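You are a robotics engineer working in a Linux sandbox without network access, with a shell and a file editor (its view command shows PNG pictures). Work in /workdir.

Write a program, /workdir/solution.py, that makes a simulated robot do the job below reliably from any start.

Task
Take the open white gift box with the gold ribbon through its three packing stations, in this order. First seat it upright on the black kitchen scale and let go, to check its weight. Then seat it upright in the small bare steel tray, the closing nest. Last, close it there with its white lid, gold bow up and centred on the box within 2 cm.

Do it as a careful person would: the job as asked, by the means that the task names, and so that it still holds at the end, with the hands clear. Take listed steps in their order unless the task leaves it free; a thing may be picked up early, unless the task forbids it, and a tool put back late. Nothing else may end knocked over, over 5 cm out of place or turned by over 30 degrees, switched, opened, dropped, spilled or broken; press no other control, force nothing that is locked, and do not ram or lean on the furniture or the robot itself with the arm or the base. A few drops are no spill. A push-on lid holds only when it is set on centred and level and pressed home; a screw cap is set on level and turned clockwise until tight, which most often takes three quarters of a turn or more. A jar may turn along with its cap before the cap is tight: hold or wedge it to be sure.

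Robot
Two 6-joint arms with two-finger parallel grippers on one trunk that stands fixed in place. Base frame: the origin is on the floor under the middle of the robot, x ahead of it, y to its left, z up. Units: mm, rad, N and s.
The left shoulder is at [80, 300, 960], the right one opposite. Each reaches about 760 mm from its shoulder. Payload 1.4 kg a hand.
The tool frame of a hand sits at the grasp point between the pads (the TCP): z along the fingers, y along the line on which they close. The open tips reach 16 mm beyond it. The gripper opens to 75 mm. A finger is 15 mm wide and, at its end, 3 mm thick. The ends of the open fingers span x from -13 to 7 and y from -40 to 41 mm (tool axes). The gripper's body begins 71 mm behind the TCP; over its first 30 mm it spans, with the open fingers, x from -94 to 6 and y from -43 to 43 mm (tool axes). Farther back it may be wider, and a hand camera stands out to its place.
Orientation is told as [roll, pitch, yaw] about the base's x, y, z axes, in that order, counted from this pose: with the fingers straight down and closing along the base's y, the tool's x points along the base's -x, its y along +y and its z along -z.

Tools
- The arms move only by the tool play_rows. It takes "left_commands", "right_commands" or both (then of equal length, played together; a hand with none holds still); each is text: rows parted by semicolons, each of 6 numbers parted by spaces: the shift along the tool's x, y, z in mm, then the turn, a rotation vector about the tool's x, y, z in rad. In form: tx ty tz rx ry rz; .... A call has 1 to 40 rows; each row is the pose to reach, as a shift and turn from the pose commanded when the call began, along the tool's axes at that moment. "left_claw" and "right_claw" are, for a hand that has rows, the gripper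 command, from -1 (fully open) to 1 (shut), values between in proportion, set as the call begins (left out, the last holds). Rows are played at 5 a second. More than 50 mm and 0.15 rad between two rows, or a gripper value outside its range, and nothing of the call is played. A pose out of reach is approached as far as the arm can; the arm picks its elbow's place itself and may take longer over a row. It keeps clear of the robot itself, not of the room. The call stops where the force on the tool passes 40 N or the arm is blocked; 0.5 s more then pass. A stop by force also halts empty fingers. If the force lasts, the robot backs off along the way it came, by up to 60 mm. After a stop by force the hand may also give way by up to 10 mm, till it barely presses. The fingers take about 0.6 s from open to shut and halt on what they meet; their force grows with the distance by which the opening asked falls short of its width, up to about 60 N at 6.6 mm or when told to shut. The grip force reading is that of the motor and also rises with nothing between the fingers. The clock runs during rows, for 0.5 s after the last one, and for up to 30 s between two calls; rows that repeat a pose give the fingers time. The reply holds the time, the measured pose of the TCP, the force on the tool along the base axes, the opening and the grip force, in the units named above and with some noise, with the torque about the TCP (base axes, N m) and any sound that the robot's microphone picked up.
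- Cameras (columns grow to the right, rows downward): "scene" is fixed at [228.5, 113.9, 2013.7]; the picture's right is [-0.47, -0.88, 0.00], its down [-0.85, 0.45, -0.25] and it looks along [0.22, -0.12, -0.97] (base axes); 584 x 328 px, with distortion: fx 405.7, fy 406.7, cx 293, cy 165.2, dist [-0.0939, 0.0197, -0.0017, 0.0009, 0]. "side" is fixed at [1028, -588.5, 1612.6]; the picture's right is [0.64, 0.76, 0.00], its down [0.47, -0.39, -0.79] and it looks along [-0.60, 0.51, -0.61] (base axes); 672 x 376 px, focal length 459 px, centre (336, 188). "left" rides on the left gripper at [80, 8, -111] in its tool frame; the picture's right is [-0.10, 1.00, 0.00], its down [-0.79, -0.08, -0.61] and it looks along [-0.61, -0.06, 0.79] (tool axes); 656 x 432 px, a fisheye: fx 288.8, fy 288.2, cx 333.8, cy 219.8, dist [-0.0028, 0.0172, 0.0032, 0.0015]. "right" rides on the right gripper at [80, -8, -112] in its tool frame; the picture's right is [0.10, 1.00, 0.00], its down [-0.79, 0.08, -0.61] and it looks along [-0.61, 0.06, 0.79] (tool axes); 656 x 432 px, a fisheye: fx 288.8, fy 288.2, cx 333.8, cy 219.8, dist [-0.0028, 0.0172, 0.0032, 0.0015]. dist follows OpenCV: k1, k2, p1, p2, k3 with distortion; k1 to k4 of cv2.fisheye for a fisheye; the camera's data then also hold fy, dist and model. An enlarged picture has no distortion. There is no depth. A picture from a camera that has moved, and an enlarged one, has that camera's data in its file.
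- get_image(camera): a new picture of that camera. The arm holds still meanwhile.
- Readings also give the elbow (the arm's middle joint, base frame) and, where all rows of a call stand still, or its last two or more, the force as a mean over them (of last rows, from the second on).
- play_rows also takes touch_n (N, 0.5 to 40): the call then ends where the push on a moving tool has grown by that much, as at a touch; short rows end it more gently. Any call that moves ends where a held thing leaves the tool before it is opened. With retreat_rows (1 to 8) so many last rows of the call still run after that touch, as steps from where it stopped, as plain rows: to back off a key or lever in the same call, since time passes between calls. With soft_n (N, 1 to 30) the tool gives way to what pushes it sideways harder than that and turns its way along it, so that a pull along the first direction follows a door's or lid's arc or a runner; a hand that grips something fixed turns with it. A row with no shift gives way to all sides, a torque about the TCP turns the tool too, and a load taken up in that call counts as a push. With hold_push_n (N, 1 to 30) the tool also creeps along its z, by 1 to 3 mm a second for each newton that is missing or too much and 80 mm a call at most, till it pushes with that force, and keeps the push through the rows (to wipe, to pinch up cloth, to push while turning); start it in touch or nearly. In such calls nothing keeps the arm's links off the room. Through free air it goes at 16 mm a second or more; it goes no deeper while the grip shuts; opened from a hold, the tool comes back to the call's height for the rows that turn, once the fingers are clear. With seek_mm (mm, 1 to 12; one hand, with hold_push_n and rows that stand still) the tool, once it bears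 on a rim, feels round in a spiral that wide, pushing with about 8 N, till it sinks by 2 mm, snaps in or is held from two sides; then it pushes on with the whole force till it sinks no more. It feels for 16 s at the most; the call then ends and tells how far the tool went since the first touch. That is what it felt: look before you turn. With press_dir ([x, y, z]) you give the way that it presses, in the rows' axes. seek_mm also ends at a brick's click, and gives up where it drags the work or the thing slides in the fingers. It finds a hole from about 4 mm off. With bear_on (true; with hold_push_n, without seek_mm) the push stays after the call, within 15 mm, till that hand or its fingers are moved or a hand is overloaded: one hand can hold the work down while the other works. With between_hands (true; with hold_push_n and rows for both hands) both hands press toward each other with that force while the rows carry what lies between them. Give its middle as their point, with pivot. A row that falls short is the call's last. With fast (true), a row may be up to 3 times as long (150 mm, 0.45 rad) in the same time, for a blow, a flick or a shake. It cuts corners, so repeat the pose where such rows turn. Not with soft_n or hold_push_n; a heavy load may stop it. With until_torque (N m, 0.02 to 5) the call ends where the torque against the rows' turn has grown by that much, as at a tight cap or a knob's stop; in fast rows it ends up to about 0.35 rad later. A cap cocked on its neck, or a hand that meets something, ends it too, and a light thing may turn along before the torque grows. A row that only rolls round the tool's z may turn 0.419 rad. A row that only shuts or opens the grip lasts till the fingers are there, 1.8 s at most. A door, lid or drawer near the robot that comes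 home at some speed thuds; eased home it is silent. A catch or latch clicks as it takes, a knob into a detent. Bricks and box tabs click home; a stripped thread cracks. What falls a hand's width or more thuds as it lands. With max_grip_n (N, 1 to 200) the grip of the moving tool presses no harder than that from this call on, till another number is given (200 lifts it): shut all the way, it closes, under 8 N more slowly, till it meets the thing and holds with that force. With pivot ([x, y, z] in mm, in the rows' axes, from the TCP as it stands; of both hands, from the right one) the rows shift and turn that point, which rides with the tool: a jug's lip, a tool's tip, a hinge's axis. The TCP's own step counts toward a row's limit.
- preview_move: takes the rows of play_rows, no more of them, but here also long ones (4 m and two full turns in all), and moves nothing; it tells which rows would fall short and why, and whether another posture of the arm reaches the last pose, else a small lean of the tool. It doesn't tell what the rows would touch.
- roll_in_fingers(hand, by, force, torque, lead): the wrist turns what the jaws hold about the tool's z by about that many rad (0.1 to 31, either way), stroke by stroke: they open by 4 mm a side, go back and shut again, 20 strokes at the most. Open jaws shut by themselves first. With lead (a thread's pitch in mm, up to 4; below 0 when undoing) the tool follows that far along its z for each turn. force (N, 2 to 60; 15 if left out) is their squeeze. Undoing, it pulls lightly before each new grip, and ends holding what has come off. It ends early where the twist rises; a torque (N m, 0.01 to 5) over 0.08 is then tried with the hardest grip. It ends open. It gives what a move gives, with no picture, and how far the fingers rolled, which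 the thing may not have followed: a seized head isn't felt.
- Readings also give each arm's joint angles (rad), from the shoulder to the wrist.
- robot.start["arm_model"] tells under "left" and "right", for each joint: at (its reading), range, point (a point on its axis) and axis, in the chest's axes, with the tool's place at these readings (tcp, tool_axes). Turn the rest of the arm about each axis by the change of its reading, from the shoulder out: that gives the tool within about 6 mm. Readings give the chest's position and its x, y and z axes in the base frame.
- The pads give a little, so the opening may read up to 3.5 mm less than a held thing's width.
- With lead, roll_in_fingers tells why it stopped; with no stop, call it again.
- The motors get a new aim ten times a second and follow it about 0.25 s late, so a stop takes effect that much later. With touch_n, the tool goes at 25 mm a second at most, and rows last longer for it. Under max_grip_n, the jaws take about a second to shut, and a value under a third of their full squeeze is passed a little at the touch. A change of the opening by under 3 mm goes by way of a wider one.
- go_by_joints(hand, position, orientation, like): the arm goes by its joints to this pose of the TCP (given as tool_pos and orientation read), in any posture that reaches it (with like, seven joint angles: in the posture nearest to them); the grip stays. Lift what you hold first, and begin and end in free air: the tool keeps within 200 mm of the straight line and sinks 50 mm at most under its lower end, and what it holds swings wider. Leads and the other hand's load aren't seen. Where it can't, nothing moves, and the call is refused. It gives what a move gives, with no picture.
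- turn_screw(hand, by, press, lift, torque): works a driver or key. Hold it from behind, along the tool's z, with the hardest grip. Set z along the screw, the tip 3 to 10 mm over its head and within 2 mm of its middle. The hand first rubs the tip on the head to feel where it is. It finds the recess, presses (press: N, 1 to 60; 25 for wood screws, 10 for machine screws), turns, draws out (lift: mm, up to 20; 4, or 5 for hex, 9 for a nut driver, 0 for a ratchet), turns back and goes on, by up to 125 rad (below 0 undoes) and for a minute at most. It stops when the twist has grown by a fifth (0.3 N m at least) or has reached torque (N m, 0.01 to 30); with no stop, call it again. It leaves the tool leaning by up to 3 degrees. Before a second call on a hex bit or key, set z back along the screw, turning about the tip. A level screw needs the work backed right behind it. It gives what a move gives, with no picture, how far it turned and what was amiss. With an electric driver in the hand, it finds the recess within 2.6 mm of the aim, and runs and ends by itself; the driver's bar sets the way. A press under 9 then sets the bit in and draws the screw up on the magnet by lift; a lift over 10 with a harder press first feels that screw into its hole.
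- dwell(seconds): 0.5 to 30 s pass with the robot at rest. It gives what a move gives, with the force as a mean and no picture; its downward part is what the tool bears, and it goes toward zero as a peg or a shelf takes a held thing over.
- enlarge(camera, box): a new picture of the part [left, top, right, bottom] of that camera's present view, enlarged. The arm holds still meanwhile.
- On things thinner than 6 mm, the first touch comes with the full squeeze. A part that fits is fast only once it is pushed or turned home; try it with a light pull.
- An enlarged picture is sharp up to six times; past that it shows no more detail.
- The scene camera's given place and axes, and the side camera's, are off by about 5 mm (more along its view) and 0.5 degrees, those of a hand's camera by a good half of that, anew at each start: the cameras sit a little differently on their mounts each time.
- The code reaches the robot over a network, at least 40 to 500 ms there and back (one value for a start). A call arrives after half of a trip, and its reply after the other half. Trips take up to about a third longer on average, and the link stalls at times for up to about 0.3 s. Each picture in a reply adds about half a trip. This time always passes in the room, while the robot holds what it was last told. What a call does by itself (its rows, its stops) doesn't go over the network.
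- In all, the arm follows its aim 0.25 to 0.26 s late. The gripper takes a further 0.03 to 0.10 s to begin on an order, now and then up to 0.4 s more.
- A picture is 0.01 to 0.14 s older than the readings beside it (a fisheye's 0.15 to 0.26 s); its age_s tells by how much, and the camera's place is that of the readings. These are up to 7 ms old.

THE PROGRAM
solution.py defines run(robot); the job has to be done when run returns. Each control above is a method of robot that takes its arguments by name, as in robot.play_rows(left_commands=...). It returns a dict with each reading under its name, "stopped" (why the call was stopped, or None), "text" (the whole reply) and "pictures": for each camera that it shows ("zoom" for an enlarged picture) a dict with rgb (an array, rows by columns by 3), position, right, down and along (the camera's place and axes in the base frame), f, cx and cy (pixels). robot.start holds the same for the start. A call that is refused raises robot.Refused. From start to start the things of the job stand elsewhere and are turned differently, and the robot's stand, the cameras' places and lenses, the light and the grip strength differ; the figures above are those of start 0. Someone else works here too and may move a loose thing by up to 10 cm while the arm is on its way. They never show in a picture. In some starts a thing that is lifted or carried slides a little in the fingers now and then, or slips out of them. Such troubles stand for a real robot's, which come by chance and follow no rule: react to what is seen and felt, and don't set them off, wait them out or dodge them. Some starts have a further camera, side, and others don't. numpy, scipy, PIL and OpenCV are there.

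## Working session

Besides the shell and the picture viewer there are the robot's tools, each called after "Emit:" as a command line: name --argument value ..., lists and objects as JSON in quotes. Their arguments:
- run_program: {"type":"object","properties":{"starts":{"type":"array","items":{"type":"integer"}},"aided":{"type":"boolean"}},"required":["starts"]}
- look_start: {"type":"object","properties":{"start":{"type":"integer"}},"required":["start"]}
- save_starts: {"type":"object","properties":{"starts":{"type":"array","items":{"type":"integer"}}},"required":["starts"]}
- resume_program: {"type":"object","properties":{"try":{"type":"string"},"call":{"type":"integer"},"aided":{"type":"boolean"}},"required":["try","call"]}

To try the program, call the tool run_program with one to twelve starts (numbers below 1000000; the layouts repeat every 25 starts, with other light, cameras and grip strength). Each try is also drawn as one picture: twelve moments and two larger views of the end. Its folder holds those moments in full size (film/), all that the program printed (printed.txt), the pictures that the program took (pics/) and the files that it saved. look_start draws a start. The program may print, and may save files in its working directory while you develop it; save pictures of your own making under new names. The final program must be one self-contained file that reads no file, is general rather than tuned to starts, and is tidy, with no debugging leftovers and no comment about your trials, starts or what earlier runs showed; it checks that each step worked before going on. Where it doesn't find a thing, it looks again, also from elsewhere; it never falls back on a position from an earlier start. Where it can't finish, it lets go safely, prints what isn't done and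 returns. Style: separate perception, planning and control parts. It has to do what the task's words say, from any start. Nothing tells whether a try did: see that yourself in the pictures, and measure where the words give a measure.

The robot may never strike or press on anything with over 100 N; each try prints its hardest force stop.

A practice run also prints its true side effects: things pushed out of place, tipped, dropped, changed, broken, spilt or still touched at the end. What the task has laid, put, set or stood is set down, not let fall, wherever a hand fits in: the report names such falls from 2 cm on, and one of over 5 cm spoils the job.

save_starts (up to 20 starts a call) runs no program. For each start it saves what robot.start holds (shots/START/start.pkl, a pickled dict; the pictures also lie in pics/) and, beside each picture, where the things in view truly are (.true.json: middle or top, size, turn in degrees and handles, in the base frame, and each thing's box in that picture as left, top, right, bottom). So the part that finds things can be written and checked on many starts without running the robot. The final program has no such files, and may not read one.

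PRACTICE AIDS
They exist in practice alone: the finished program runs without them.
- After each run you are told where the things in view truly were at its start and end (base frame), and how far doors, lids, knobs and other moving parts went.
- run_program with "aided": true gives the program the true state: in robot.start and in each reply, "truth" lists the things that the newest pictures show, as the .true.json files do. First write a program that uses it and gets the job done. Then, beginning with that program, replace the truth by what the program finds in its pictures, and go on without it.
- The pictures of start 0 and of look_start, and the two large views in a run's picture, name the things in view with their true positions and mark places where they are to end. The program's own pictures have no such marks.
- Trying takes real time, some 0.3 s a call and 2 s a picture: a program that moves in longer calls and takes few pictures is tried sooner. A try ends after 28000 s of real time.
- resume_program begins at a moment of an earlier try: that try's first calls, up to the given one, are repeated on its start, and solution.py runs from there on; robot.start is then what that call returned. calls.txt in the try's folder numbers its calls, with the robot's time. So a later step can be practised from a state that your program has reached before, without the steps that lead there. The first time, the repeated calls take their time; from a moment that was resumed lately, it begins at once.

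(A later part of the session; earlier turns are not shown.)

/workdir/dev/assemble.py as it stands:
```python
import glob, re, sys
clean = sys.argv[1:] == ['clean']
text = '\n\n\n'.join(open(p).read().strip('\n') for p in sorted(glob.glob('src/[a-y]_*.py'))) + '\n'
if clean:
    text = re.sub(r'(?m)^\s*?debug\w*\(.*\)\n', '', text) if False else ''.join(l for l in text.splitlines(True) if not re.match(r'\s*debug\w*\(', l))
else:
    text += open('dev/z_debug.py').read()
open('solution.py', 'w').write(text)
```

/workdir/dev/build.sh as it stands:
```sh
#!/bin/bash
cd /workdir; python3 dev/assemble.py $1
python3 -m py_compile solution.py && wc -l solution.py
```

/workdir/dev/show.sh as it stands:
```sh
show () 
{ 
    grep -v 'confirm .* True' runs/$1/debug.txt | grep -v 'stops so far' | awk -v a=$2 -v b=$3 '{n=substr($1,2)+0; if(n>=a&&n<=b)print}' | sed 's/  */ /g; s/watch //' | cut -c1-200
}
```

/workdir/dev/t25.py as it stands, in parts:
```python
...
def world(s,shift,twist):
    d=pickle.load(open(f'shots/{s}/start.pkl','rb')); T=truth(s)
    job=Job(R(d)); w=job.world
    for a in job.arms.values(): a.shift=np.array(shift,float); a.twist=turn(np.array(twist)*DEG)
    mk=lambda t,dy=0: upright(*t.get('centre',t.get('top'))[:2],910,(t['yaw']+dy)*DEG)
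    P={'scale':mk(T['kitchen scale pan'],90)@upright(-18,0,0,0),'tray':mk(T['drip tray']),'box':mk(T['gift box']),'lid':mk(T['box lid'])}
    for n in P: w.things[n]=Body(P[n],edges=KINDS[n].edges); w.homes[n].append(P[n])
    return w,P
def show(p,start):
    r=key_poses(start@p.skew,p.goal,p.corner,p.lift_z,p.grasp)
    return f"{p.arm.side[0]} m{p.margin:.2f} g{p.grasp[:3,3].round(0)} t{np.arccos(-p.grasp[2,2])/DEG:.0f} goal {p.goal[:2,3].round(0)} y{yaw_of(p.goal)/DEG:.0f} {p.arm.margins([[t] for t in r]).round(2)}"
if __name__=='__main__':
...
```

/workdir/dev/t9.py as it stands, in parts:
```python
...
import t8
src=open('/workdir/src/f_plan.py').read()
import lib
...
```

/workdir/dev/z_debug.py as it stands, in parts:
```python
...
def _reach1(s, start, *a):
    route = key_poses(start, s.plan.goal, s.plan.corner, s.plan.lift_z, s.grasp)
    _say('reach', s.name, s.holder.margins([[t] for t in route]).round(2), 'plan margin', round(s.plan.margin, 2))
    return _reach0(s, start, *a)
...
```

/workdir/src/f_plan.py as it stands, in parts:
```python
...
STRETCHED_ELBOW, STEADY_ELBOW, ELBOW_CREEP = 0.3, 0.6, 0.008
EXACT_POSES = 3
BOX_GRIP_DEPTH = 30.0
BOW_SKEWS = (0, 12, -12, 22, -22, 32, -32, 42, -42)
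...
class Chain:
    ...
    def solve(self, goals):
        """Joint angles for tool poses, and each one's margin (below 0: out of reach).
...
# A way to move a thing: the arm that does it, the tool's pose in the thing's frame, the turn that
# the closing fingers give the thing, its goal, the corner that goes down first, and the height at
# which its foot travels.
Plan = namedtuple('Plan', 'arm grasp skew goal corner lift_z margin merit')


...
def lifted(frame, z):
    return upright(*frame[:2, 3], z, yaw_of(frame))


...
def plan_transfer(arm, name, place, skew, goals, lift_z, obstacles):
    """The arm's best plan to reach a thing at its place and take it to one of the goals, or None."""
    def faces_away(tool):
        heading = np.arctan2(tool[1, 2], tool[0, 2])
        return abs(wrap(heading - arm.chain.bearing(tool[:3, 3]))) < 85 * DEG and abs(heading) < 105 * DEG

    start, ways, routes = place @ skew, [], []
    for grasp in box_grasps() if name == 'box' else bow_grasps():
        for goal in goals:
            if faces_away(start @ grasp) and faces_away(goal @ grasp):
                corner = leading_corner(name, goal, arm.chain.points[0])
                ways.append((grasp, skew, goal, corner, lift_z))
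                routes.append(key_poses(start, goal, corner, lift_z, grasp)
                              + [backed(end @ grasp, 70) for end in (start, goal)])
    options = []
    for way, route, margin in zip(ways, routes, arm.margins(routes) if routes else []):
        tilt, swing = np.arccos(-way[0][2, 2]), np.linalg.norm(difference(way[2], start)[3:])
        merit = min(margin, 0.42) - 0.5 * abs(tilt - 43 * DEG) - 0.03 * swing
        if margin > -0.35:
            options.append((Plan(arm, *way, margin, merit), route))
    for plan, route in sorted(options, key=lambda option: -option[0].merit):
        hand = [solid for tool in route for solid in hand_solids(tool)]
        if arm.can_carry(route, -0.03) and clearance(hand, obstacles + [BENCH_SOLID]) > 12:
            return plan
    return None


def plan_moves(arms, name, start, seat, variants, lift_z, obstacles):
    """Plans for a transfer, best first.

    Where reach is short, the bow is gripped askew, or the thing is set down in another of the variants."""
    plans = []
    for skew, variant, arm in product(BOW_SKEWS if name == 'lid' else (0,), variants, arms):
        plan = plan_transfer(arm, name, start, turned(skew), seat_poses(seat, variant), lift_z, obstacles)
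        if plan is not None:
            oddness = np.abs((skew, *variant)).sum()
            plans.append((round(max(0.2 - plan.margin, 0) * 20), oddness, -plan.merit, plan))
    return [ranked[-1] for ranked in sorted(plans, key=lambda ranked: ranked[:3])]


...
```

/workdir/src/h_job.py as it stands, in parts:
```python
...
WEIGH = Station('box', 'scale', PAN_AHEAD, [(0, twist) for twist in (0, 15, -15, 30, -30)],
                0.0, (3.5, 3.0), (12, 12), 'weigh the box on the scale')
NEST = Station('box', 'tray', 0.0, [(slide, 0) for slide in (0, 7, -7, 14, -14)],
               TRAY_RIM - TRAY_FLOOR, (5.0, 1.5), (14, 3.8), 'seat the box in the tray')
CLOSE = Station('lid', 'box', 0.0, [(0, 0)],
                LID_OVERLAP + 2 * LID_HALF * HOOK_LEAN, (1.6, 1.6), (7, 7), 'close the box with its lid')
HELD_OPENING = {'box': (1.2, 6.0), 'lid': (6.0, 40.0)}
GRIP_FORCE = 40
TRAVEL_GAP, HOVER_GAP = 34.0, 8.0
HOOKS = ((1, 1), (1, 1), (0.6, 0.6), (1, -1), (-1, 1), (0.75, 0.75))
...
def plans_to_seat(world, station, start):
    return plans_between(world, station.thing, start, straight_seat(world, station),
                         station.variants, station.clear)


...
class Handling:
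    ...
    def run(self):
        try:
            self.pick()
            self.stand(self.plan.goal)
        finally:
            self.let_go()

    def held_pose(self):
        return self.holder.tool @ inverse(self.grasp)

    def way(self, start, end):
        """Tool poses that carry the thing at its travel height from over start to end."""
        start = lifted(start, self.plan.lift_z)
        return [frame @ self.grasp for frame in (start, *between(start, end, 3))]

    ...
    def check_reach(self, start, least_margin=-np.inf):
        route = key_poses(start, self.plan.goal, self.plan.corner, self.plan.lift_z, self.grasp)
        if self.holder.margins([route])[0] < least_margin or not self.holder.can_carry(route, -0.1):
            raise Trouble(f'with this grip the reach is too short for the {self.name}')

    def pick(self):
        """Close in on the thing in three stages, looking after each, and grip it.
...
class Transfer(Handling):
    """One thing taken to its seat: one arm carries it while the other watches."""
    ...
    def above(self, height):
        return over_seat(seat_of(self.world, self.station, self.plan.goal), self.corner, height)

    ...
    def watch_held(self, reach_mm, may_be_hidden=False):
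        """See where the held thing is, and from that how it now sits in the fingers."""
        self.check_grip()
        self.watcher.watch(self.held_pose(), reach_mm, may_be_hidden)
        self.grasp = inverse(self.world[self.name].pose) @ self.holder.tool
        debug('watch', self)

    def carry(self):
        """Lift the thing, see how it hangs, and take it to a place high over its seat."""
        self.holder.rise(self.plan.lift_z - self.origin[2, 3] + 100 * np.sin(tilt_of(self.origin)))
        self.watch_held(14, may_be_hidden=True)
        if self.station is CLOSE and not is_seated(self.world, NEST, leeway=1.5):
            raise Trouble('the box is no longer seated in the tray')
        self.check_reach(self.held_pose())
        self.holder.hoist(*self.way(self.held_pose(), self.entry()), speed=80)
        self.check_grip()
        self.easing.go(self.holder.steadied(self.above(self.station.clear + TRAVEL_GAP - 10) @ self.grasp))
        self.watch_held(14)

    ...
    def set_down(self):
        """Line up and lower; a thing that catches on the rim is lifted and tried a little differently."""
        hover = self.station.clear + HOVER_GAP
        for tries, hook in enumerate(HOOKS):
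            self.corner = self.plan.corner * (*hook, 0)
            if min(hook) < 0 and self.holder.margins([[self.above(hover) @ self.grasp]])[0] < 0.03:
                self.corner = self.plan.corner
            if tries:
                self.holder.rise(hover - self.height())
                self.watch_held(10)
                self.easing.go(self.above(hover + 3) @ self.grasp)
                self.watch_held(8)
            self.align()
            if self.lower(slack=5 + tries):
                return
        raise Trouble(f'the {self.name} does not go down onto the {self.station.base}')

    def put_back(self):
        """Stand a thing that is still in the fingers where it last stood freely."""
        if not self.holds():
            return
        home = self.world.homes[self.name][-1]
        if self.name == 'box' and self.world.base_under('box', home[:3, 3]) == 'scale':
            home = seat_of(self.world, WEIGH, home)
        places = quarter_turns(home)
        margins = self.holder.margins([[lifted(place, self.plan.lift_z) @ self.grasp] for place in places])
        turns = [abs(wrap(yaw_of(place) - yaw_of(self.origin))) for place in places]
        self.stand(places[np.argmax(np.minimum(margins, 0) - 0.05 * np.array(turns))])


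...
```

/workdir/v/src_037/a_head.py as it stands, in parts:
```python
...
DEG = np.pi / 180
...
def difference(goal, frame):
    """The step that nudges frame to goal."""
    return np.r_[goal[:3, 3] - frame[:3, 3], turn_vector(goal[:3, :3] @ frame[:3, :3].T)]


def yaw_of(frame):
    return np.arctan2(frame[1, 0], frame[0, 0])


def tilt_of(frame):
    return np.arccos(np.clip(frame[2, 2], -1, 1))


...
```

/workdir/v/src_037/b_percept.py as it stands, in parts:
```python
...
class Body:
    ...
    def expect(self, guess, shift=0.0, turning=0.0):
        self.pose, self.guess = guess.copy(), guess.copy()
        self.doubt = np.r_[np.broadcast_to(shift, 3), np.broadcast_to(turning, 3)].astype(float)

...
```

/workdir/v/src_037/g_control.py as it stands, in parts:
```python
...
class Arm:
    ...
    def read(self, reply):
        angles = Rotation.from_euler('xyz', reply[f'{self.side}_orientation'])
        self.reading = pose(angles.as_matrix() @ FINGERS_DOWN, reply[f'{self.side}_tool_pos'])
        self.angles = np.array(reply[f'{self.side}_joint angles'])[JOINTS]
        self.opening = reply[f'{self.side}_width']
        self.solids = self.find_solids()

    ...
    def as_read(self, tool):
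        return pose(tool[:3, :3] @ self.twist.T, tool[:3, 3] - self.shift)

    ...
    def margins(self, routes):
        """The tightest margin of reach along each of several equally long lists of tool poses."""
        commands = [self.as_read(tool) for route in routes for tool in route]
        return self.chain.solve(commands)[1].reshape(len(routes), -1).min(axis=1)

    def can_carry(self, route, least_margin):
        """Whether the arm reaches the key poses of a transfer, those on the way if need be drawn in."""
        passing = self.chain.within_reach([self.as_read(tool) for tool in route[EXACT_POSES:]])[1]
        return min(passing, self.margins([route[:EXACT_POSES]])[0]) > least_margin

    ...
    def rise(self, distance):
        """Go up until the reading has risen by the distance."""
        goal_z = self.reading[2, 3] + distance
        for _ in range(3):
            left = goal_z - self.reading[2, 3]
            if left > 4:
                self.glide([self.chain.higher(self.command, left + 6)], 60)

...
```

```bash
cd /workdir; python3 - <<'E'
def sub(p,*pairs):
    s=open(p).read()
    for a,b in pairs:
        assert s.count(a)==1,(p,a,s.count(a)); s=s.replace(a,b)
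    open(p,'w').write(s)
sub('src/g_control.py',
('''        """The tightest margin of reach along each of several equally long lists of tool poses."""
        commands = [self.as_read(tool) for route in routes for tool in route]
        return self.chain.solve(commands)[1].reshape(len(routes), -1).min(axis=1)
''','''        """The margin of reach of each pose in several equally long lists of tool poses."""
        commands = [self.as_read(tool) for route in routes for tool in route]
        return self.chain.solve(commands)[1].reshape(len(routes), -1)
'''),
("self.margins([route[:EXACT_POSES]])[0])","self.margins([route[:EXACT_POSES]]).min())"))
sub('src/f_plan.py',
("EXACT_POSES = 3\n","EXACT_POSES, AMPLE_MARGIN = 3, 0.2\n"),
('''# the closing fingers give the thing, its goal, the corner that goes down first, and the height at
# which its foot travels.
Plan = namedtuple('Plan', 'arm grasp skew goal corner lift_z margin merit')
''','''# the closing fingers give the thing, its goal, the corner that goes down first, the height at which
# its foot travels, the least margin of reach, and the sum of what the key poses lack of an ample one.
Plan = namedtuple('Plan', 'arm grasp skew goal corner lift_z margin tightness merit')
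'''),
('''    for way, route, margin in zip(ways, routes, arm.margins(routes) if routes else []):
        tilt, swing = np.arccos(-way[0][2, 2]), np.linalg.norm(difference(way[2], start)[3:])
        merit = min(margin, 0.42) - 0.5 * abs(tilt - 43 * DEG) - 0.03 * swing
        if margin > -0.35:
            options.append((Plan(arm, *way, margin, merit), route))
''','''    for way, route, margins in zip(ways, routes, arm.margins(routes) if routes else []):
        tilt, swing = np.arccos(-way[0][2, 2]), np.linalg.norm(difference(way[2], start)[3:])
        margin, tightness = margins.min(), np.maximum(AMPLE_MARGIN - margins, 0).sum()
        merit = np.clip(margin, AMPLE_MARGIN, 0.42) - tightness - 0.5 * abs(tilt - 43 * DEG) - 0.03 * swing
        if margin > -0.35:
            options.append((Plan(arm, *way, margin, tightness, merit), route))
'''),
("plans.append((round(max(0.2 - plan.margin, 0) * 20), oddness","plans.append((round(plan.tightness * 20), oddness"))
sub('src/h_job.py',
("self.holder.margins([route])[0] < least_margin","self.holder.margins([route]).min() < least_margin"),
("self.holder.margins([[self.above(hover) @ self.grasp]])[0] < 0.03","self.holder.margins([[self.above(hover) @ self.grasp]]).min() < 0.03"),
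("self.holder.margins([[lifted(place, self.plan.lift_z) @ self.grasp] for place in places])","self.holder.margins([[lifted(place, self.plan.lift_z) @ self.grasp for place in places]])[0]"),
('''            self.pick()
            self.carry()
''','''            self.pick()
            self.lift()
            self.carry()
'''),
('''    def carry(self):
        """Lift the thing, see how it hangs, and take it to a place high over its seat."""
        self.holder.rise(self.plan.lift_z - self.origin[2, 3] + 100 * np.sin(tilt_of(self.origin)))
        self.watch_held(14, may_be_hidden=True)
        if self.station''','''    def lift(self):
        """Lift the thing and see how it hangs. It is partly hidden here, so a great change is doubted."""
        self.holder.rise(self.plan.lift_z - self.origin[2, 3] + 100 * np.sin(tilt_of(self.origin)))
        gripped = self.grasp
        self.watch_held(14, may_be_hidden=True)
        change = difference(self.grasp, gripped)
        if np.linalg.norm(change[:3]) > MOST_SLIDE or np.linalg.norm(change[3:]) > MOST_SWIVEL:
            self.grasp = gripped
            self.world[self.name].expect(self.held_pose())

    def carry(self):
        """Take the lifted thing to a place high over its seat."""
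        if self.station'''),
("GRIP_FORCE = 40\n","GRIP_FORCE, MOST_SLIDE, MOST_SWIVEL = 40, 15.0, 10 * DEG\n"))
sub('dev/z_debug.py',("s.holder.margins([[t] for t in route]).round(2)","s.holder.margins([route])[0].round(2)"))
sub('dev/t25.py',("p.arm.margins([[t] for t in r]).round(2)","p.arm.margins([r])[0].round(2)"))
E
cat > dev/t26.py <<'E'
"""first plans of all three stations, for all layouts, under several hand errors"""
from t25 import *
from multiprocessing import Pool
def one(a):
    s,shift,twist=a; w,P=world(s,shift,twist); out=[]
    for st in (WEIGH,NEST,CLOSE):
        start=w[st.thing].pose
        ps=[p for p in plans_to_seat(w,st,start)]
        p=next((p for p in ps if Transfer(w,st,p).watcher.lookout is not None),None)
        if p is None: out.append(f'{st.base}: NONE'); break
        if p.margin<0.15: out.append(f'{st.base}: '+show(p,start)+f' skew {yaw_of(p.skew)/DEG:.0f}')
        w[st.thing].expect(p.goal)
    return f'{s} {shift}: '+'\n        '.join(out) if out else None
if __name__=='__main__':
    E=[([0,0,0],[0,0,0]),([-11,0,5],[0,-2.5,-2]),([-20,0,18],[0,-5.5,-3])]
    with Pool(os.cpu_count()) as p:
        for r in p.imap(one,[(s if s!=7 else 57,*e) for s in range(25) for e in E]):
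            if r: print(r)
E
time python3 dev/t26.py
```

```text
9 [-20, 0, 18]: box: r m0.05 g[ 5.  1. 44.] t55 goal [572. -41.] y169 [0.89 0.16 0.05 0.38 0.27] skew 22
11 [-11, 0, 5]: tray: l m0.14 g[-64.   0.  77.] t60 goal [573. -66.] y-87 [0.73 0.37 0.28 0.56 0.14] skew 0
11 [-20, 0, 18]: tray: l m0.03 g[-64.   0.  77.] t60 goal [573. -66.] y-87 [0.59 0.24 0.16 0.43 0.03] skew 0
14 [0, 0, 0]: scale: r m0.10 g[-64.   0.  77.] t60 goal [628. -50.] y-75 [0.33 0.34 0.25 0.1  0.19] skew 0
14 [-11, 0, 5]: scale: r m-0.06 g[-64.   0.  77.] t60 goal [628. -50.] y-30 [ 0.19  0.39  0.3  -0.06  0.23] skew 0
14 [-20, 0, 18]: scale: r m-0.14 g[-64.   0.  77.] t60 goal [628. -50.] y-30 [ 0.07  0.26  0.17 -0.14  0.1 ] skew 0
        tray: r m0.10 g[-64.   0.  77.] t60 goal [ 562. -277.] y-102 [0.26 1.04 0.94 0.1  0.79] skew 0
17 [-20, 0, 18]: tray: l m0.10 g[-64.   0.  77.] t60 goal [ 515. -116.] y-89 [0.9  0.32 0.24 0.73 0.1 ] skew 0
real	1m8.183s
user	2m13.203s
sys	0m0.247s
```

```bash
cd /workdir; dev/build.sh
```

```text
1935 solution.py
```

Emit:
run_program --starts '[364,389,346,386,414,439,464,411,436,409]'

```text
start 364: the program ran to its end; ended at 240 s after 158 calls; force stops 0; side effects: none; picture: runs/040_start364/film.png
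truly, at the start (base frame, mm): gift box middle [524.0, 152.0, 958.0], turned -44.0 degrees; kitchen scale pan top [628.0, -50.0, 928.0], turned -90.0 degrees; drip tray top [563.0, -274.0, 912.0], turned -12.0 degrees; box lid middle [565.0, -485.0, 936.0], turned 16.0 degrees; drip tray middle [562.0, -277.0, 915.0], turned -12.0 degrees; kitchen scale tare button middle [524.0, -105.0, 929.0], slid to -0.0 (shut 0.0, open 2.0); probe thermometer middle [750.0, 460.0, 917.0], turned -90.0 degrees; kitchen scale middle [610.0, -50.0, 919.0], turned -90.0 degrees; label drawer middle [637.0, -20.0, 829.0], slid to 0.0 (shut 0.0, open 300.0); wick drawer middle [637.0, 670.0, 829.0], slid to 0.0 (shut 0.0, open 300.0)
truly, at the end (base frame, mm): gift box middle [568.0, -277.0, 962.0], turned -103.0 degrees; kitchen scale pan top [628.0, -50.0, 928.0], turned -90.0 degrees; drip tray top [563.0, -274.0, 912.0], turned -13.0 degrees; box lid middle [569.0, -278.0, 1011.0], turned -13.0 degrees; drip tray middle [562.0, -277.0, 915.0], turned -13.0 degrees
truly, parts that move: kitchen scale tare button slides from 0 (shut) to 2 (open) mm: -0 at the start, -0 to -0 on the way, -0 at the end; label drawer slides from 0 (shut) to 300 (open) mm: 0 at the start, 0 to 0 on the way, 0 at the end; wick drawer slides from 0 (shut) to 300 (open) mm: 0 at the start, 0 to 0 on the way, 0 at the end; thermometer key slides from 0 (shut) to 2 (open) mm: -0 at the start, -0 to -0 on the way, -0 at the end; tool drawer slides from 0 (shut) to 300 (open) mm: 0 at the start, 0 to 0 on the way, 0 at the end
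Trouble: with this grip the reach is too short for the box.

start 389: the program ran to its end; ended at 218 s after 147 calls; force stops 0; side effects: none; picture: runs/040_start389/film.png
truly, at the start (base frame, mm): gift box middle [524.0, 152.0, 958.0], turned -44.0 degrees; kitchen scale pan top [628.0, -50.0, 928.0], turned -90.0 degrees; drip tray top [563.0, -274.0, 912.0], turned -12.0 degrees; box lid middle [565.0, -485.0, 936.0], turned 16.0 degrees; drip tray middle [562.0, -277.0, 915.0], turned -12.0 degrees; kitchen scale tare button middle [524.0, -105.0, 929.0], slid to -0.0 (shut 0.0, open 2.0); probe thermometer middle [750.0, 460.0, 917.0], turned -90.0 degrees; kitchen scale middle [610.0, -50.0, 919.0], turned -90.0 degrees; label drawer middle [637.0, -20.0, 829.0], slid to 0.0 (shut 0.0, open 300.0); wick drawer middle [637.0, 670.0, 829.0], slid to 0.0 (shut 0.0, open 300.0)
truly, at the end (base frame, mm): gift box middle [569.0, -276.0, 962.0], turned -102.0 degrees; kitchen scale pan top [628.0, -50.0, 928.0], turned -90.0 degrees; drip tray top [563.0, -273.0, 912.0], turned -12.0 degrees; box lid middle [569.0, -276.0, 1011.0], turned -13.0 degrees; drip tray middle [563.0, -276.0, 915.0], turned -12.0 degrees
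truly, parts that move: kitchen scale tare button slides from 0 (shut) to 2 (open) mm: -0 at the start, -0 to -0 on the way, -0 at the end; label drawer slides from 0 (shut) to 300 (open) mm: 0 at the start, 0 to 0 on the way, 0 at the end; wick drawer slides from 0 (shut) to 300 (open) mm: 0 at the start, 0 to 0 on the way, 0 at the end; thermometer key slides from 0 (shut) to 2 (open) mm: -0 at the start, -0 to -0 on the way, -0 at the end; tool drawer slides from 0 (shut) to 300 (open) mm: 0 at the start, 0 to 0 on the way, 0 at the end

start 346: the program ran to its end; ended at 383 s after 196 calls; force stops 0; side effects: none; picture: runs/040_start346/film.png
truly, at the start (base frame, mm): gift box middle [642.0, 352.0, 958.0], turned -16.0 degrees; kitchen scale pan top [578.0, 100.0, 928.0], turned -90.0 degrees; drip tray top [538.0, -90.0, 912.0], turned 169.0 degrees; box lid middle [511.0, -299.0, 936.0], turned 49.0 degrees; kitchen scale tare button middle [474.0, 45.0, 929.0], slid to -0.0 (shut 0.0, open 2.0); drip tray middle [539.0, -87.0, 915.0], turned 169.0 degrees; kitchen scale middle [560.0, 100.0, 919.0], turned -90.0 degrees; label drawer middle [587.0, 130.0, 829.0], slid to 0.0 (shut 0.0, open 300.0); tool drawer middle [587.0, -630.0, 829.0], slid to 0.0 (shut 0.0, open 300.0); thermometer key middle [700.0, 512.0, 924.0], slid to -0.0 (shut 0.0, open 2.0)
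truly, at the end (base frame, mm): gift box middle [557.0, 117.0, 976.0], turned 1.0 degrees; kitchen scale pan top [578.0, 100.0, 928.0], turned -90.0 degrees; drip tray top [538.0, -90.0, 912.0], turned 169.0 degrees; box lid middle [511.0, -299.0, 936.0], turned 49.0 degrees; drip tray middle [539.0, -87.0, 915.0], turned 169.0 degrees; kitchen scale tare button middle [474.0, 45.0, 929.0], slid to -0.0 (shut 0.0, open 2.0); curled label strip middle [732.0, -119.0, 927.0], turned -91.0 degrees; kitchen scale middle [560.0, 100.0, 919.0], turned -90.0 degrees; candle glass middle [816.0, -159.0, 956.0], turned -91.0 degrees; tabbed wick middle [849.0, -227.0, 918.0], turned -91.0 degrees; tabbed wick middle [849.0, -251.0, 918.0], turned -91.0 degrees; sheet pan middle [835.0, -224.0, 923.0], turned -91.0 degrees; parchment liner middle [843.0, -224.0, 914.0], its own corners [[690.0, -13.0, 913.0], [685.0, -431.0, 913.0], [989.0, -413.0, 932.0], [993.0, -39.0, 930.0]], 100% lying open; candle glass middle [818.0, -57.0, 956.0], turned -91.0 degrees; stirring stick middle [838.0, -343.0, 914.0], turned -2.0 degrees
truly, parts that move: kitchen scale tare button slides from 0 (shut) to 2 (open) mm: -0 at the start, -0 to -0 on the way, -0 at the end; label drawer slides from 0 (shut) to 300 (open) mm: 0 at the start, 0 to 0 on the way, 0 at the end; tool drawer slides from 0 (shut) to 300 (open) mm: 0 at the start, 0 to 0 on the way, 0 at the end; thermometer key slides from 0 (shut) to 2 (open) mm: -0 at the start, -0 to -0 on the way, -0 at the end; dial turns from 0 (shut) to 355 (open) degrees: 0 at the start, 0 to 0 on the way, 0 at the end
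Trouble: the box has been moved.
Trouble: the left hand does not see the box where it was.
Trouble: the left hand does not see the box where it was.
Trouble: the left hand does not see the box where it was.
Trouble: the left hand does not see the box where it was.
Trouble: the left hand does not see the box where it was.
Trouble: the left hand does not see the box where it was.
Trouble: the left hand does not see the box where it was.
Trouble: the left hand does not see the box where it was.
Trouble: the left hand does not see the box where it was.
Trouble: the left hand does not see the box where it was.
Trouble: the left hand does not see the box where it was.
Not done: seat the box in the tray; close the box with its lid.

start 386: the program ran to its end; ended at 336 s after 227 calls; force stops 0; side effects: none; picture: runs/040_start386/film.png
truly, at the start (base frame, mm): gift box middle [565.0, 399.0, 958.0], turned -23.0 degrees; kitchen scale pan top [628.0, 150.0, 928.0], turned -90.0 degrees; drip tray top [587.0, -68.0, 912.0], turned -177.0 degrees; box lid middle [604.0, -253.0, 936.0], turned -52.0 degrees; kitchen scale tare button middle [524.0, 95.0, 929.0], slid to -0.0 (shut 0.0, open 2.0); kitchen scale middle [610.0, 150.0, 919.0], turned -90.0 degrees; label drawer middle [637.0, 180.0, 829.0], slid to 0.0 (shut 0.0, open 300.0); drip tray middle [587.0, -65.0, 915.0], turned -177.0 degrees; tool drawer middle [637.0, -580.0, 829.0], slid to 0.0 (shut 0.0, open 300.0)
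truly, at the end (base frame, mm): gift box middle [578.0, -64.0, 962.0], turned -87.0 degrees; kitchen scale pan top [628.0, 150.0, 928.0], turned -90.0 degrees; drip tray top [587.0, -68.0, 912.0], turned -177.0 degrees; box lid middle [578.0, -64.0, 1011.0], turned 2.0 degrees
truly, parts that move: kitchen scale tare button slides from 0 (shut) to 2 (open) mm: -0 at the start, -0 to -0 on the way, -0 at the end; label drawer slides from 0 (shut) to 300 (open) mm: 0 at the start, 0 to 0 on the way, 0 at the end; tool drawer slides from 0 (shut) to 300 (open) mm: 0 at the start, 0 to 0 on the way, 0 at the end; thermometer key slides from 0 (shut) to 2 (open) mm: -0 at the start, -0 to -0 on the way, -0 at the end
Trouble: the box cannot be lined up with the tray.

start 414: the program ran to its end; ended at 206 s after 152 calls; force stops 0; side effects: none; picture: runs/040_start414/film.png
truly, at the start (base frame, mm): gift box middle [524.0, 152.0, 958.0], turned -44.0 degrees; kitchen scale pan top [628.0, -50.0, 928.0], turned -90.0 degrees; drip tray top [563.0, -274.0, 912.0], turned -12.0 degrees; box lid middle [565.0, -485.0, 936.0], turned 16.0 degrees; drip tray middle [562.0, -277.0, 915.0], turned -12.0 degrees; kitchen scale tare button middle [524.0, -105.0, 929.0], slid to -0.0 (shut 0.0, open 2.0); thermometer key middle [750.0, 362.0, 924.0], slid to -0.0 (shut 0.0, open 2.0); probe thermometer middle [750.0, 460.0, 917.0], turned -90.0 degrees; kitchen scale middle [610.0, -50.0, 919.0], turned -90.0 degrees; label drawer middle [637.0, -20.0, 829.0], slid to 0.0 (shut 0.0, open 300.0); wick drawer middle [637.0, 670.0, 829.0], slid to 0.0 (shut 0.0, open 300.0)
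truly, at the end (base frame, mm): gift box middle [568.0, -276.0, 962.0], turned -103.0 degrees; kitchen scale pan top [628.0, -50.0, 928.0], turned -90.0 degrees; drip tray top [563.0, -273.0, 912.0], turned -13.0 degrees; box lid middle [568.0, -276.0, 1011.0], turned -14.0 degrees; drip tray middle [562.0, -276.0, 915.0], turned -13.0 degrees
truly, parts that move: kitchen scale tare button slides from 0 (shut) to 2 (open) mm: -0 at the start, -0 to -0 on the way, -0 at the end; thermometer key slides from 0 (shut) to 2 (open) mm: -0 at the start, -0 to -0 on the way, -0 at the end; label drawer slides from 0 (shut) to 300 (open) mm: 0 at the start, 0 to 0 on the way, 0 at the end; wick drawer slides from 0 (shut) to 300 (open) mm: 0 at the start, 0 to 0 on the way, 0 at the end; tool drawer slides from 0 (shut) to 300 (open) mm: 0 at the start, 0 to 0 on the way, 0 at the end

start 439: the program ran to its end; ended at 383 s after 305 calls; force stops 0; side effects: none; picture: runs/040_start439/film.png
truly, at the start (base frame, mm): gift box middle [524.0, 152.0, 958.0], turned -44.0 degrees; kitchen scale pan top [628.0, -50.0, 928.0], turned -90.0 degrees; drip tray top [563.0, -274.0, 912.0], turned -12.0 degrees; box lid middle [565.0, -485.0, 936.0], turned 16.0 degrees; drip tray middle [562.0, -277.0, 915.0], turned -12.0 degrees; kitchen scale tare button middle [524.0, -105.0, 929.0], slid to -0.0 (shut 0.0, open 2.0); probe thermometer middle [750.0, 460.0, 917.0], turned -90.0 degrees; kitchen scale middle [610.0, -50.0, 919.0], turned -90.0 degrees; label drawer middle [637.0, -20.0, 829.0], slid to 0.0 (shut 0.0, open 300.0); wick drawer middle [637.0, 670.0, 829.0], slid to 0.0 (shut 0.0, open 300.0)
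truly, at the end (base frame, mm): gift box middle [570.0, -277.0, 962.0], turned -103.0 degrees; kitchen scale pan top [628.0, -50.0, 928.0], turned -90.0 degrees; drip tray top [563.0, -274.0, 912.0], turned -12.0 degrees; box lid middle [571.0, -278.0, 1011.0], turned -13.0 degrees; drip tray middle [562.0, -277.0, 915.0], turned -12.0 degrees
truly, parts that move: kitchen scale tare button slides from 0 (shut) to 2 (open) mm: -0 at the start, -0 to -0 on the way, -0 at the end; label drawer slides from 0 (shut) to 300 (open) mm: 0 at the start, 0 to 0 on the way, 0 at the end; wick drawer slides from 0 (shut) to 300 (open) mm: 0 at the start, 0 to 0 on the way, 0 at the end; thermometer key slides from 0 (shut) to 2 (open) mm: -0 at the start, -0 to -0 on the way, -0 at the end; tool drawer slides from 0 (shut) to 300 (open) mm: 0 at the start, 0 to 0 on the way, 0 at the end
Trouble: with this grip the reach is too short for the box.
Trouble: the box does not sit right on the tray.
Trouble: the box does not sit right on the tray.

start 464: the program ran to its end; ended at 199 s after 145 calls; force stops 0; side effects: none; picture: runs/040_start464/film.png
truly, at the start (base frame, mm): gift box middle [524.0, 152.0, 958.0], turned -44.0 degrees; kitchen scale pan top [628.0, -50.0, 928.0], turned -90.0 degrees; drip tray top [563.0, -274.0, 912.0], turned -12.0 degrees; box lid middle [565.0, -485.0, 936.0], turned 16.0 degrees; drip tray middle [562.0, -277.0, 915.0], turned -12.0 degrees; kitchen scale tare button middle [524.0, -105.0, 929.0], slid to -0.0 (shut 0.0, open 2.0); thermometer key middle [750.0, 362.0, 924.0], slid to -0.0 (shut 0.0, open 2.0); probe thermometer middle [750.0, 460.0, 917.0], turned -90.0 degrees; kitchen scale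 middle [610.0, -50.0, 919.0], turned -90.0 degrees; label drawer middle [637.0, -20.0, 829.0], slid to 0.0 (shut 0.0, open 300.0); wick drawer middle [637.0, 670.0, 829.0], slid to 0.0 (shut 0.0, open 300.0)
truly, at the end (base frame, mm): gift box middle [571.0, -277.0, 962.0], turned -13.0 degrees; kitchen scale pan top [628.0, -50.0, 928.0], turned -90.0 degrees; drip tray top [563.0, -274.0, 912.0], turned -13.0 degrees; box lid middle [572.0, -277.0, 1011.0], turned -13.0 degrees; drip tray middle [562.0, -277.0, 915.0], turned -13.0 degrees
truly, parts that move: kitchen scale tare button slides from 0 (shut) to 2 (open) mm: -0 at the start, -0 to -0 on the way, -0 at the end; thermometer key slides from 0 (shut) to 2 (open) mm: -0 at the start, -0 to -0 on the way, -0 at the end; label drawer slides from 0 (shut) to 300 (open) mm: 0 at the start, 0 to 0 on the way, 0 at the end; wick drawer slides from 0 (shut) to 300 (open) mm: 0 at the start, 0 to 0 on the way, 0 at the end; tool drawer slides from 0 (shut) to 300 (open) mm: 0 at the start, 0 to 0 on the way, 0 at the end

start 411: the program ran to its end; ended at 202 s after 163 calls; force stops 0; side effects: none; picture: runs/040_start411/film.png
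truly, at the start (base frame, mm): gift box middle [565.0, 399.0, 958.0], turned -23.0 degrees; kitchen scale pan top [628.0, 150.0, 928.0], turned -90.0 degrees; drip tray top [587.0, -68.0, 912.0], turned -177.0 degrees; box lid middle [604.0, -253.0, 936.0], turned -52.0 degrees; kitchen scale tare button middle [524.0, 95.0, 929.0], slid to -0.0 (shut 0.0, open 2.0); kitchen scale middle [610.0, 150.0, 919.0], turned -90.0 degrees; label drawer middle [637.0, 180.0, 829.0], slid to 0.0 (shut 0.0, open 300.0); drip tray middle [587.0, -65.0, 915.0], turned -177.0 degrees; tool drawer middle [637.0, -580.0, 829.0], slid to 0.0 (shut 0.0, open 300.0)
truly, at the end (base frame, mm): gift box middle [577.0, -64.0, 962.0], turned -87.0 degrees; kitchen scale pan top [628.0, 150.0, 928.0], turned -90.0 degrees; drip tray top [587.0, -68.0, 912.0], turned -177.0 degrees; box lid middle [577.0, -64.0, 1011.0], turned 3.0 degrees
truly, parts that move: kitchen scale tare button slides from 0 (shut) to 2 (open) mm: -0 at the start, -0 to -0 on the way, -0 at the end; label drawer slides from 0 (shut) to 300 (open) mm: 0 at the start, 0 to 0 on the way, 0 at the end; tool drawer slides from 0 (shut) to 300 (open) mm: 0 at the start, 0 to 0 on the way, 0 at the end; thermometer key slides from 0 (shut) to 2 (open) mm: -0 at the start, -0 to -0 on the way, -0 at the end

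start 436: the program ran to its end; ended at 210 s after 138 calls; force stops 0; side effects: none; picture: runs/040_start436/film.png
truly, at the start (base frame, mm): gift box middle [565.0, 399.0, 958.0], turned -23.0 degrees; kitchen scale pan top [628.0, 150.0, 928.0], turned -90.0 degrees; drip tray top [587.0, -68.0, 912.0], turned -177.0 degrees; box lid middle [604.0, -253.0, 936.0], turned -52.0 degrees; kitchen scale tare button middle [524.0, 95.0, 929.0], slid to -0.0 (shut 0.0, open 2.0); kitchen scale middle [610.0, 150.0, 919.0], turned -90.0 degrees; label drawer middle [637.0, 180.0, 829.0], slid to 0.0 (shut 0.0, open 300.0); drip tray middle [587.0, -65.0, 915.0], turned -177.0 degrees; tool drawer middle [637.0, -580.0, 829.0], slid to 0.0 (shut 0.0, open 300.0)
truly, at the end (base frame, mm): gift box middle [578.0, -66.0, 962.0], turned -87.0 degrees; kitchen scale pan top [628.0, 150.0, 928.0], turned -90.0 degrees; drip tray top [587.0, -69.0, 912.0], turned -177.0 degrees; box lid middle [578.0, -67.0, 1011.0], turned 2.0 degrees
truly, parts that move: kitchen scale tare button slides from 0 (shut) to 2 (open) mm: -0 at the start, -0 to -0 on the way, -0 at the end; label drawer slides from 0 (shut) to 300 (open) mm: 0 at the start, 0 to 0 on the way, 0 at the end; tool drawer slides from 0 (shut) to 300 (open) mm: 0 at the start, 0 to 0 on the way, 0 at the end; thermometer key slides from 0 (shut) to 2 (open) mm: -0 at the start, -0 to -0 on the way, -0 at the end

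start 409: the program ran to its end; ended at 173 s after 145 calls; force stops 0; side effects: none; picture: runs/040_start409/film.png
truly, at the start (base frame, mm): gift box middle [649.0, 352.0, 958.0], turned -35.0 degrees; kitchen scale pan top [628.0, 150.0, 928.0], turned -90.0 degrees; drip tray top [573.0, -38.0, 912.0], turned -11.0 degrees; box lid middle [521.0, -249.0, 936.0], turned 114.0 degrees; kitchen scale tare button middle [524.0, 95.0, 929.0], slid to -0.0 (shut 0.0, open 2.0); kitchen scale middle [610.0, 150.0, 919.0], turned -90.0 degrees; label drawer middle [637.0, 180.0, 829.0], slid to 0.0 (shut 0.0, open 300.0); drip tray middle [572.0, -41.0, 915.0], turned -11.0 degrees; tool drawer middle [637.0, -580.0, 829.0], slid to 0.0 (shut 0.0, open 300.0)
truly, at the end (base frame, mm): gift box middle [579.0, -41.0, 962.0], turned -100.0 degrees; kitchen scale pan top [628.0, 150.0, 928.0], turned -90.0 degrees; drip tray top [573.0, -38.0, 912.0], turned -11.0 degrees; box lid middle [580.0, -40.0, 1011.0], turned 170.0 degrees
truly, parts that move: kitchen scale tare button slides from 0 (shut) to 2 (open) mm: -0 at the start, -0 to -0 on the way, -0 at the end; label drawer slides from 0 (shut) to 300 (open) mm: 0 at the start, 0 to 0 on the way, 0 at the end; tool drawer slides from 0 (shut) to 300 (open) mm: 0 at the start, 0 to 0 on the way, 0 at the end; thermometer key slides from 0 (shut) to 2 (open) mm: -0 at the start, -0 to -0 on the way, -0 at the end
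```

```bash
cd /workdir; . dev/show.sh; show 040_start346 15 110 | sed 's/| T None //' | cut -c1-190; grep confirm runs/040_start346/debug.txt | sed -n 1,26p | cut -c1-120; ls runs/040_start346/fit_* | sed 's/.*fit_//; s/.jpg//' | tr '\n' ' '
```

```text
[19] orient right True tries 1 [0.75 1. 0.78 0. ]x0 shift [ 7.8 -2.7 -1.6] twist [ 0.6 -0.8 0.3]
[21] sight left box True tries 1 [0.99 0.92 0.71 0.14]x0 shift [ 5.7 -3. -9.7] twist [1. 2.3 2.7]
[21] reach box [1.07 0.67 0.57 0.81 0.5 ] plan margin 0.42
[23] sight left box True tries 1 [0.9]x0 shift [ 6.7 -2. -10.4] twist [0.8 2.3 2.7]
[24] moved? box 135 1.0
[26] sight left box True tries 1 [0.89]x0 shift [ 5.8 -1.3 -10. ] twist [0.9 1.8 3. ]
[27] moved? box 124 1.0
[33] at grasp box [648.5 349.1 910. ] y74.7 l[0. 0.] off [ 82.7 271.8] h -18.0 | lag [ 2.1 1.5 -5.7] w 74.9 g [-64. 0. 77.] 60.0
[34] gripped box [648.5 349.1 910. ] y74.7 l[0. 0.] off [ 82.7 271.8] h -18.0 | lag [ 1.7 1.3 -5.4] w 2.3 g [-64. 0. 75.] 59.8
[38] box [641.7 348.4 967.8] y74.7 l[-0.3 2. ] off [ 76.8 270.8] h 39.8 [0.94 0.93 1. 1. ]x0 | lag [ -1.8 0.8 -17.7] w 2.3 g [-64. -0. 74.] 60.2
[38] reach box [0.73 0.66 0.57 0.87 0.49] plan margin 0.42
[42] box [588.1 106.9 950.4] y89.4 l[3. 1.2] off [ 3. 11.7] h 22.4 [0.98 0.93 1. 1. ]x0 | lag [-0.4 1.2 -9.6] w 2.3 g [-69. 2. 78.] 60.0
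[45] box [587.7 96.7 939. ] y90.3 l[0.5 0.3] off [1.5 0. ] h 11.0 [0.98 0.9 1. 0.68]x0 | lag [ 0.6 -0.3 -12.7] w 2.3 g [-70. 3. 78.] 60.0
[48] box [585.8 96.4 931.5] y90.5 l[-0.2 -0. ] off [0.7 0.3] h 3.5 [0.98 0.96 1. 0.5 ]x0 | lag [ 0.5 0.6 -10.7] w 2.3 g [-69. 3. 77.] 60.0
[51] box [587.9 96.2 928.5] y90.8 l[-0.2 -0.7] off [2. 0.8] h 0.5 [0.97 0.96 1. 0.38]x0 | lag [ 1. -0.1 -5.3] w 2.3 g [-70. 4. 77.] 60.0
[58] done box [588.1 95.8 927.6] y90.8 l[ 0. -0.3] off [2.5 1. ] h -0.4 [0.98 0.96 0.92 1. ]x0 | lag [-1. -0.3 -0.8] w 74.9 g [-70. 4. 77.] 60.0
[66] orient right True tries 1 [0.93 0.91 0.94 0.68]x0 shift [ 7.3 -5.2 -3.5] twist [ 0.8 -1. 0.1]
[68] sight left box True tries 10 [0.79 0. 0.55 0.22 0.73]x8 shift [ 34.2 -15.9 -26.9] twist [4.2 1.4 6.3]
[68] reach box [1.14 0.84 0.73 1.06 0.58] plan margin 0.48
[70] sight left box True tries 2 [0.92]x0 shift [ 33. -21.2 -31.3] twist [ 4.4 -1. 4.9]
[71] moved? box 157 0.05
[73] TROUBLE the box has been moved ['bring', 'run', 'pick', 'check_sight']
[75] confirm box False 0.69 fits 11 [601.8 115.5 928. ] y90.4 l[-0. -0.]
[83] orient right True tries 1 [1. 0.91 0.92 0.42]x0 shift [ 6. -3.8 -4.2] twist [ 1. -1.1 -0.2]
[85] sight left box False tries 18 [0.34 0. 0.25 0.55 0.98]x8 shift [ 33. -21.2 -31.3] twist [ 4.4 -1. 4.9]
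[86] TROUBLE the left hand does not see the box where it was ['bring', 'run', 'pick', 'check_sight']
[94] orient right True tries 1 [1. 0.93 0.92 0.52]x0 shift [ 6.2 -3.3 -3.7] twist [ 1. -1. -0.1]
[96] sight left box False tries 18 [0.21 0. 0.61 0. 0.98]x8 shift [ 33. -21.2 -31.3] twist [ 4.4 -1. 4.9]
[97] TROUBLE the left hand does not see the box where it was ['bring', 'run', 'pick', 'check_sight']
[105] orient right True tries 1 [1. 0.92 0.94 0.55]x0 shift [ 6.5 -4.2 -3.9] twist [ 0.9 -1.1 -0.1]
[107] sight left box False tries 18 [0.5 0. 0. 0.18 0.93]x8 shift [ 33. -21.2 -31.3] twist [ 4.4 -1. 4.9]
[108] TROUBLE the left hand does not see the box where it was ['bring', 'run', 'pick', 'check_sight']
[6] confirm scale True 1.0 fits 1 [571.  111.  905.7] y0.2 l[ 0. -0.]
[8] confirm tray True 1.0 fits 1 [550.5 -75.7 904.8] y169.3 l[ 0. -0.]
[10] confirm box True 1.0 fits 1 [650.7 363.2 915.7] y74.7 l[0. 0.]
[12] confirm lid True 0.92 fits 1 [ 523.2 -285.6  907.9] y48.7 l[ 0. -0.]
[13] confirm box True 1.0 fits 1 [648.5 349.1 910. ] y74.7 l[0. 0.]
[14] confirm scale True 1.0 fits 1 [568.2  96.8 910. ] y0.2 l[0. 0.]
[15] confirm lid True 0.91 fits 1 [ 520.5 -302.2  910. ] y48.7 l[-0. -0.]
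[16] confirm tray True 1.0 fits 1 [547.9 -89.7 910. ] y169.3 l[ 0. -0.]
[60] confirm box True 0.98 fits 1 [587.8  96.  928. ] y90.8 l[-0. -0.]
[61] confirm tray True 1.0 fits 1 [547.9 -89.7 910. ] y169.3 l[ 0. -0.]
[62] confirm lid True 0.94 fits 1 [ 520.5 -302.2  910. ] y48.7 l[-0. -0.]
[63] confirm scale True 0.99 fits 1 [568.2  96.4 910. ] y0.3 l[0. 0.]
[75] confirm box False 0.69 fits 11 [601.8 115.5 928. ] y90.4 l[-0. -0.]
[77] confirm box True 0.98 fits 1 [564.2 115.  928. ] y0.7 l[-0. -0.]
[78] confirm tray True 1.0 fits 1 [547.9 -89.7 910. ] y169.3 l[ 0. -0.]
[79] confirm lid True 0.91 fits 1 [ 520.5 -302.2  910. ] y48.7 l[-0. -0.]
[80] confirm scale True 0.98 fits 1 [568.2  97.  910. ] y0.2 l[0. 0.]
[88] confirm box True 0.98 fits 1 [564.1 115.  928. ] y0.7 l[-0. -0.]
[89] confirm tray True 1.0 fits 1 [547.8 -89.8 910. ] y169.3 l[ 0. -0.]
[90] confirm lid True 0.91 fits 1 [ 520.5 -302.2  910. ] y48.7 l[-0. -0.]
[91] confirm scale True 0.98 fits 1 [568.2  96.9 910. ] y0.2 l[0. 0.]
[99] confirm box True 0.98 fits 1 [564.2 115.  928. ] y0.7 l[-0. -0.]
[100] confirm tray True 1.0 fits 1 [547.8 -89.8 910. ] y169.3 l[ 0. -0.]
[101] confirm lid True 0.91 fits 1 [ 520.5 -302.2  910. ] y48.7 l[-0. -0.]
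[102] confirm scale True 0.98 fits 1 [568.2  96.9 910. ] y0.2 l[0. 0.]
[110] confirm box True 0.98 fits 1 [564.2 115.  928. ] y0.7 l[-0. -0.]
006 008 010 012 013 014 015 016 019 021 023 026 037 038 041 042 044 045 047 048 050 051 057 058 060 061 062 063 066 068 070 075 077 078 079 080 083 085 088 089 090 091 094 096 099 100 101 102 105 107 110 111 112 113 116 118 121 122 123 124 127 129 132 133 134 135 138 140 143 144 145 146 149 151 154 155 156 157 160 162 165 166 167 168 171 173 176 177 178 179 182 184 187 188 189 190 193 195 
```

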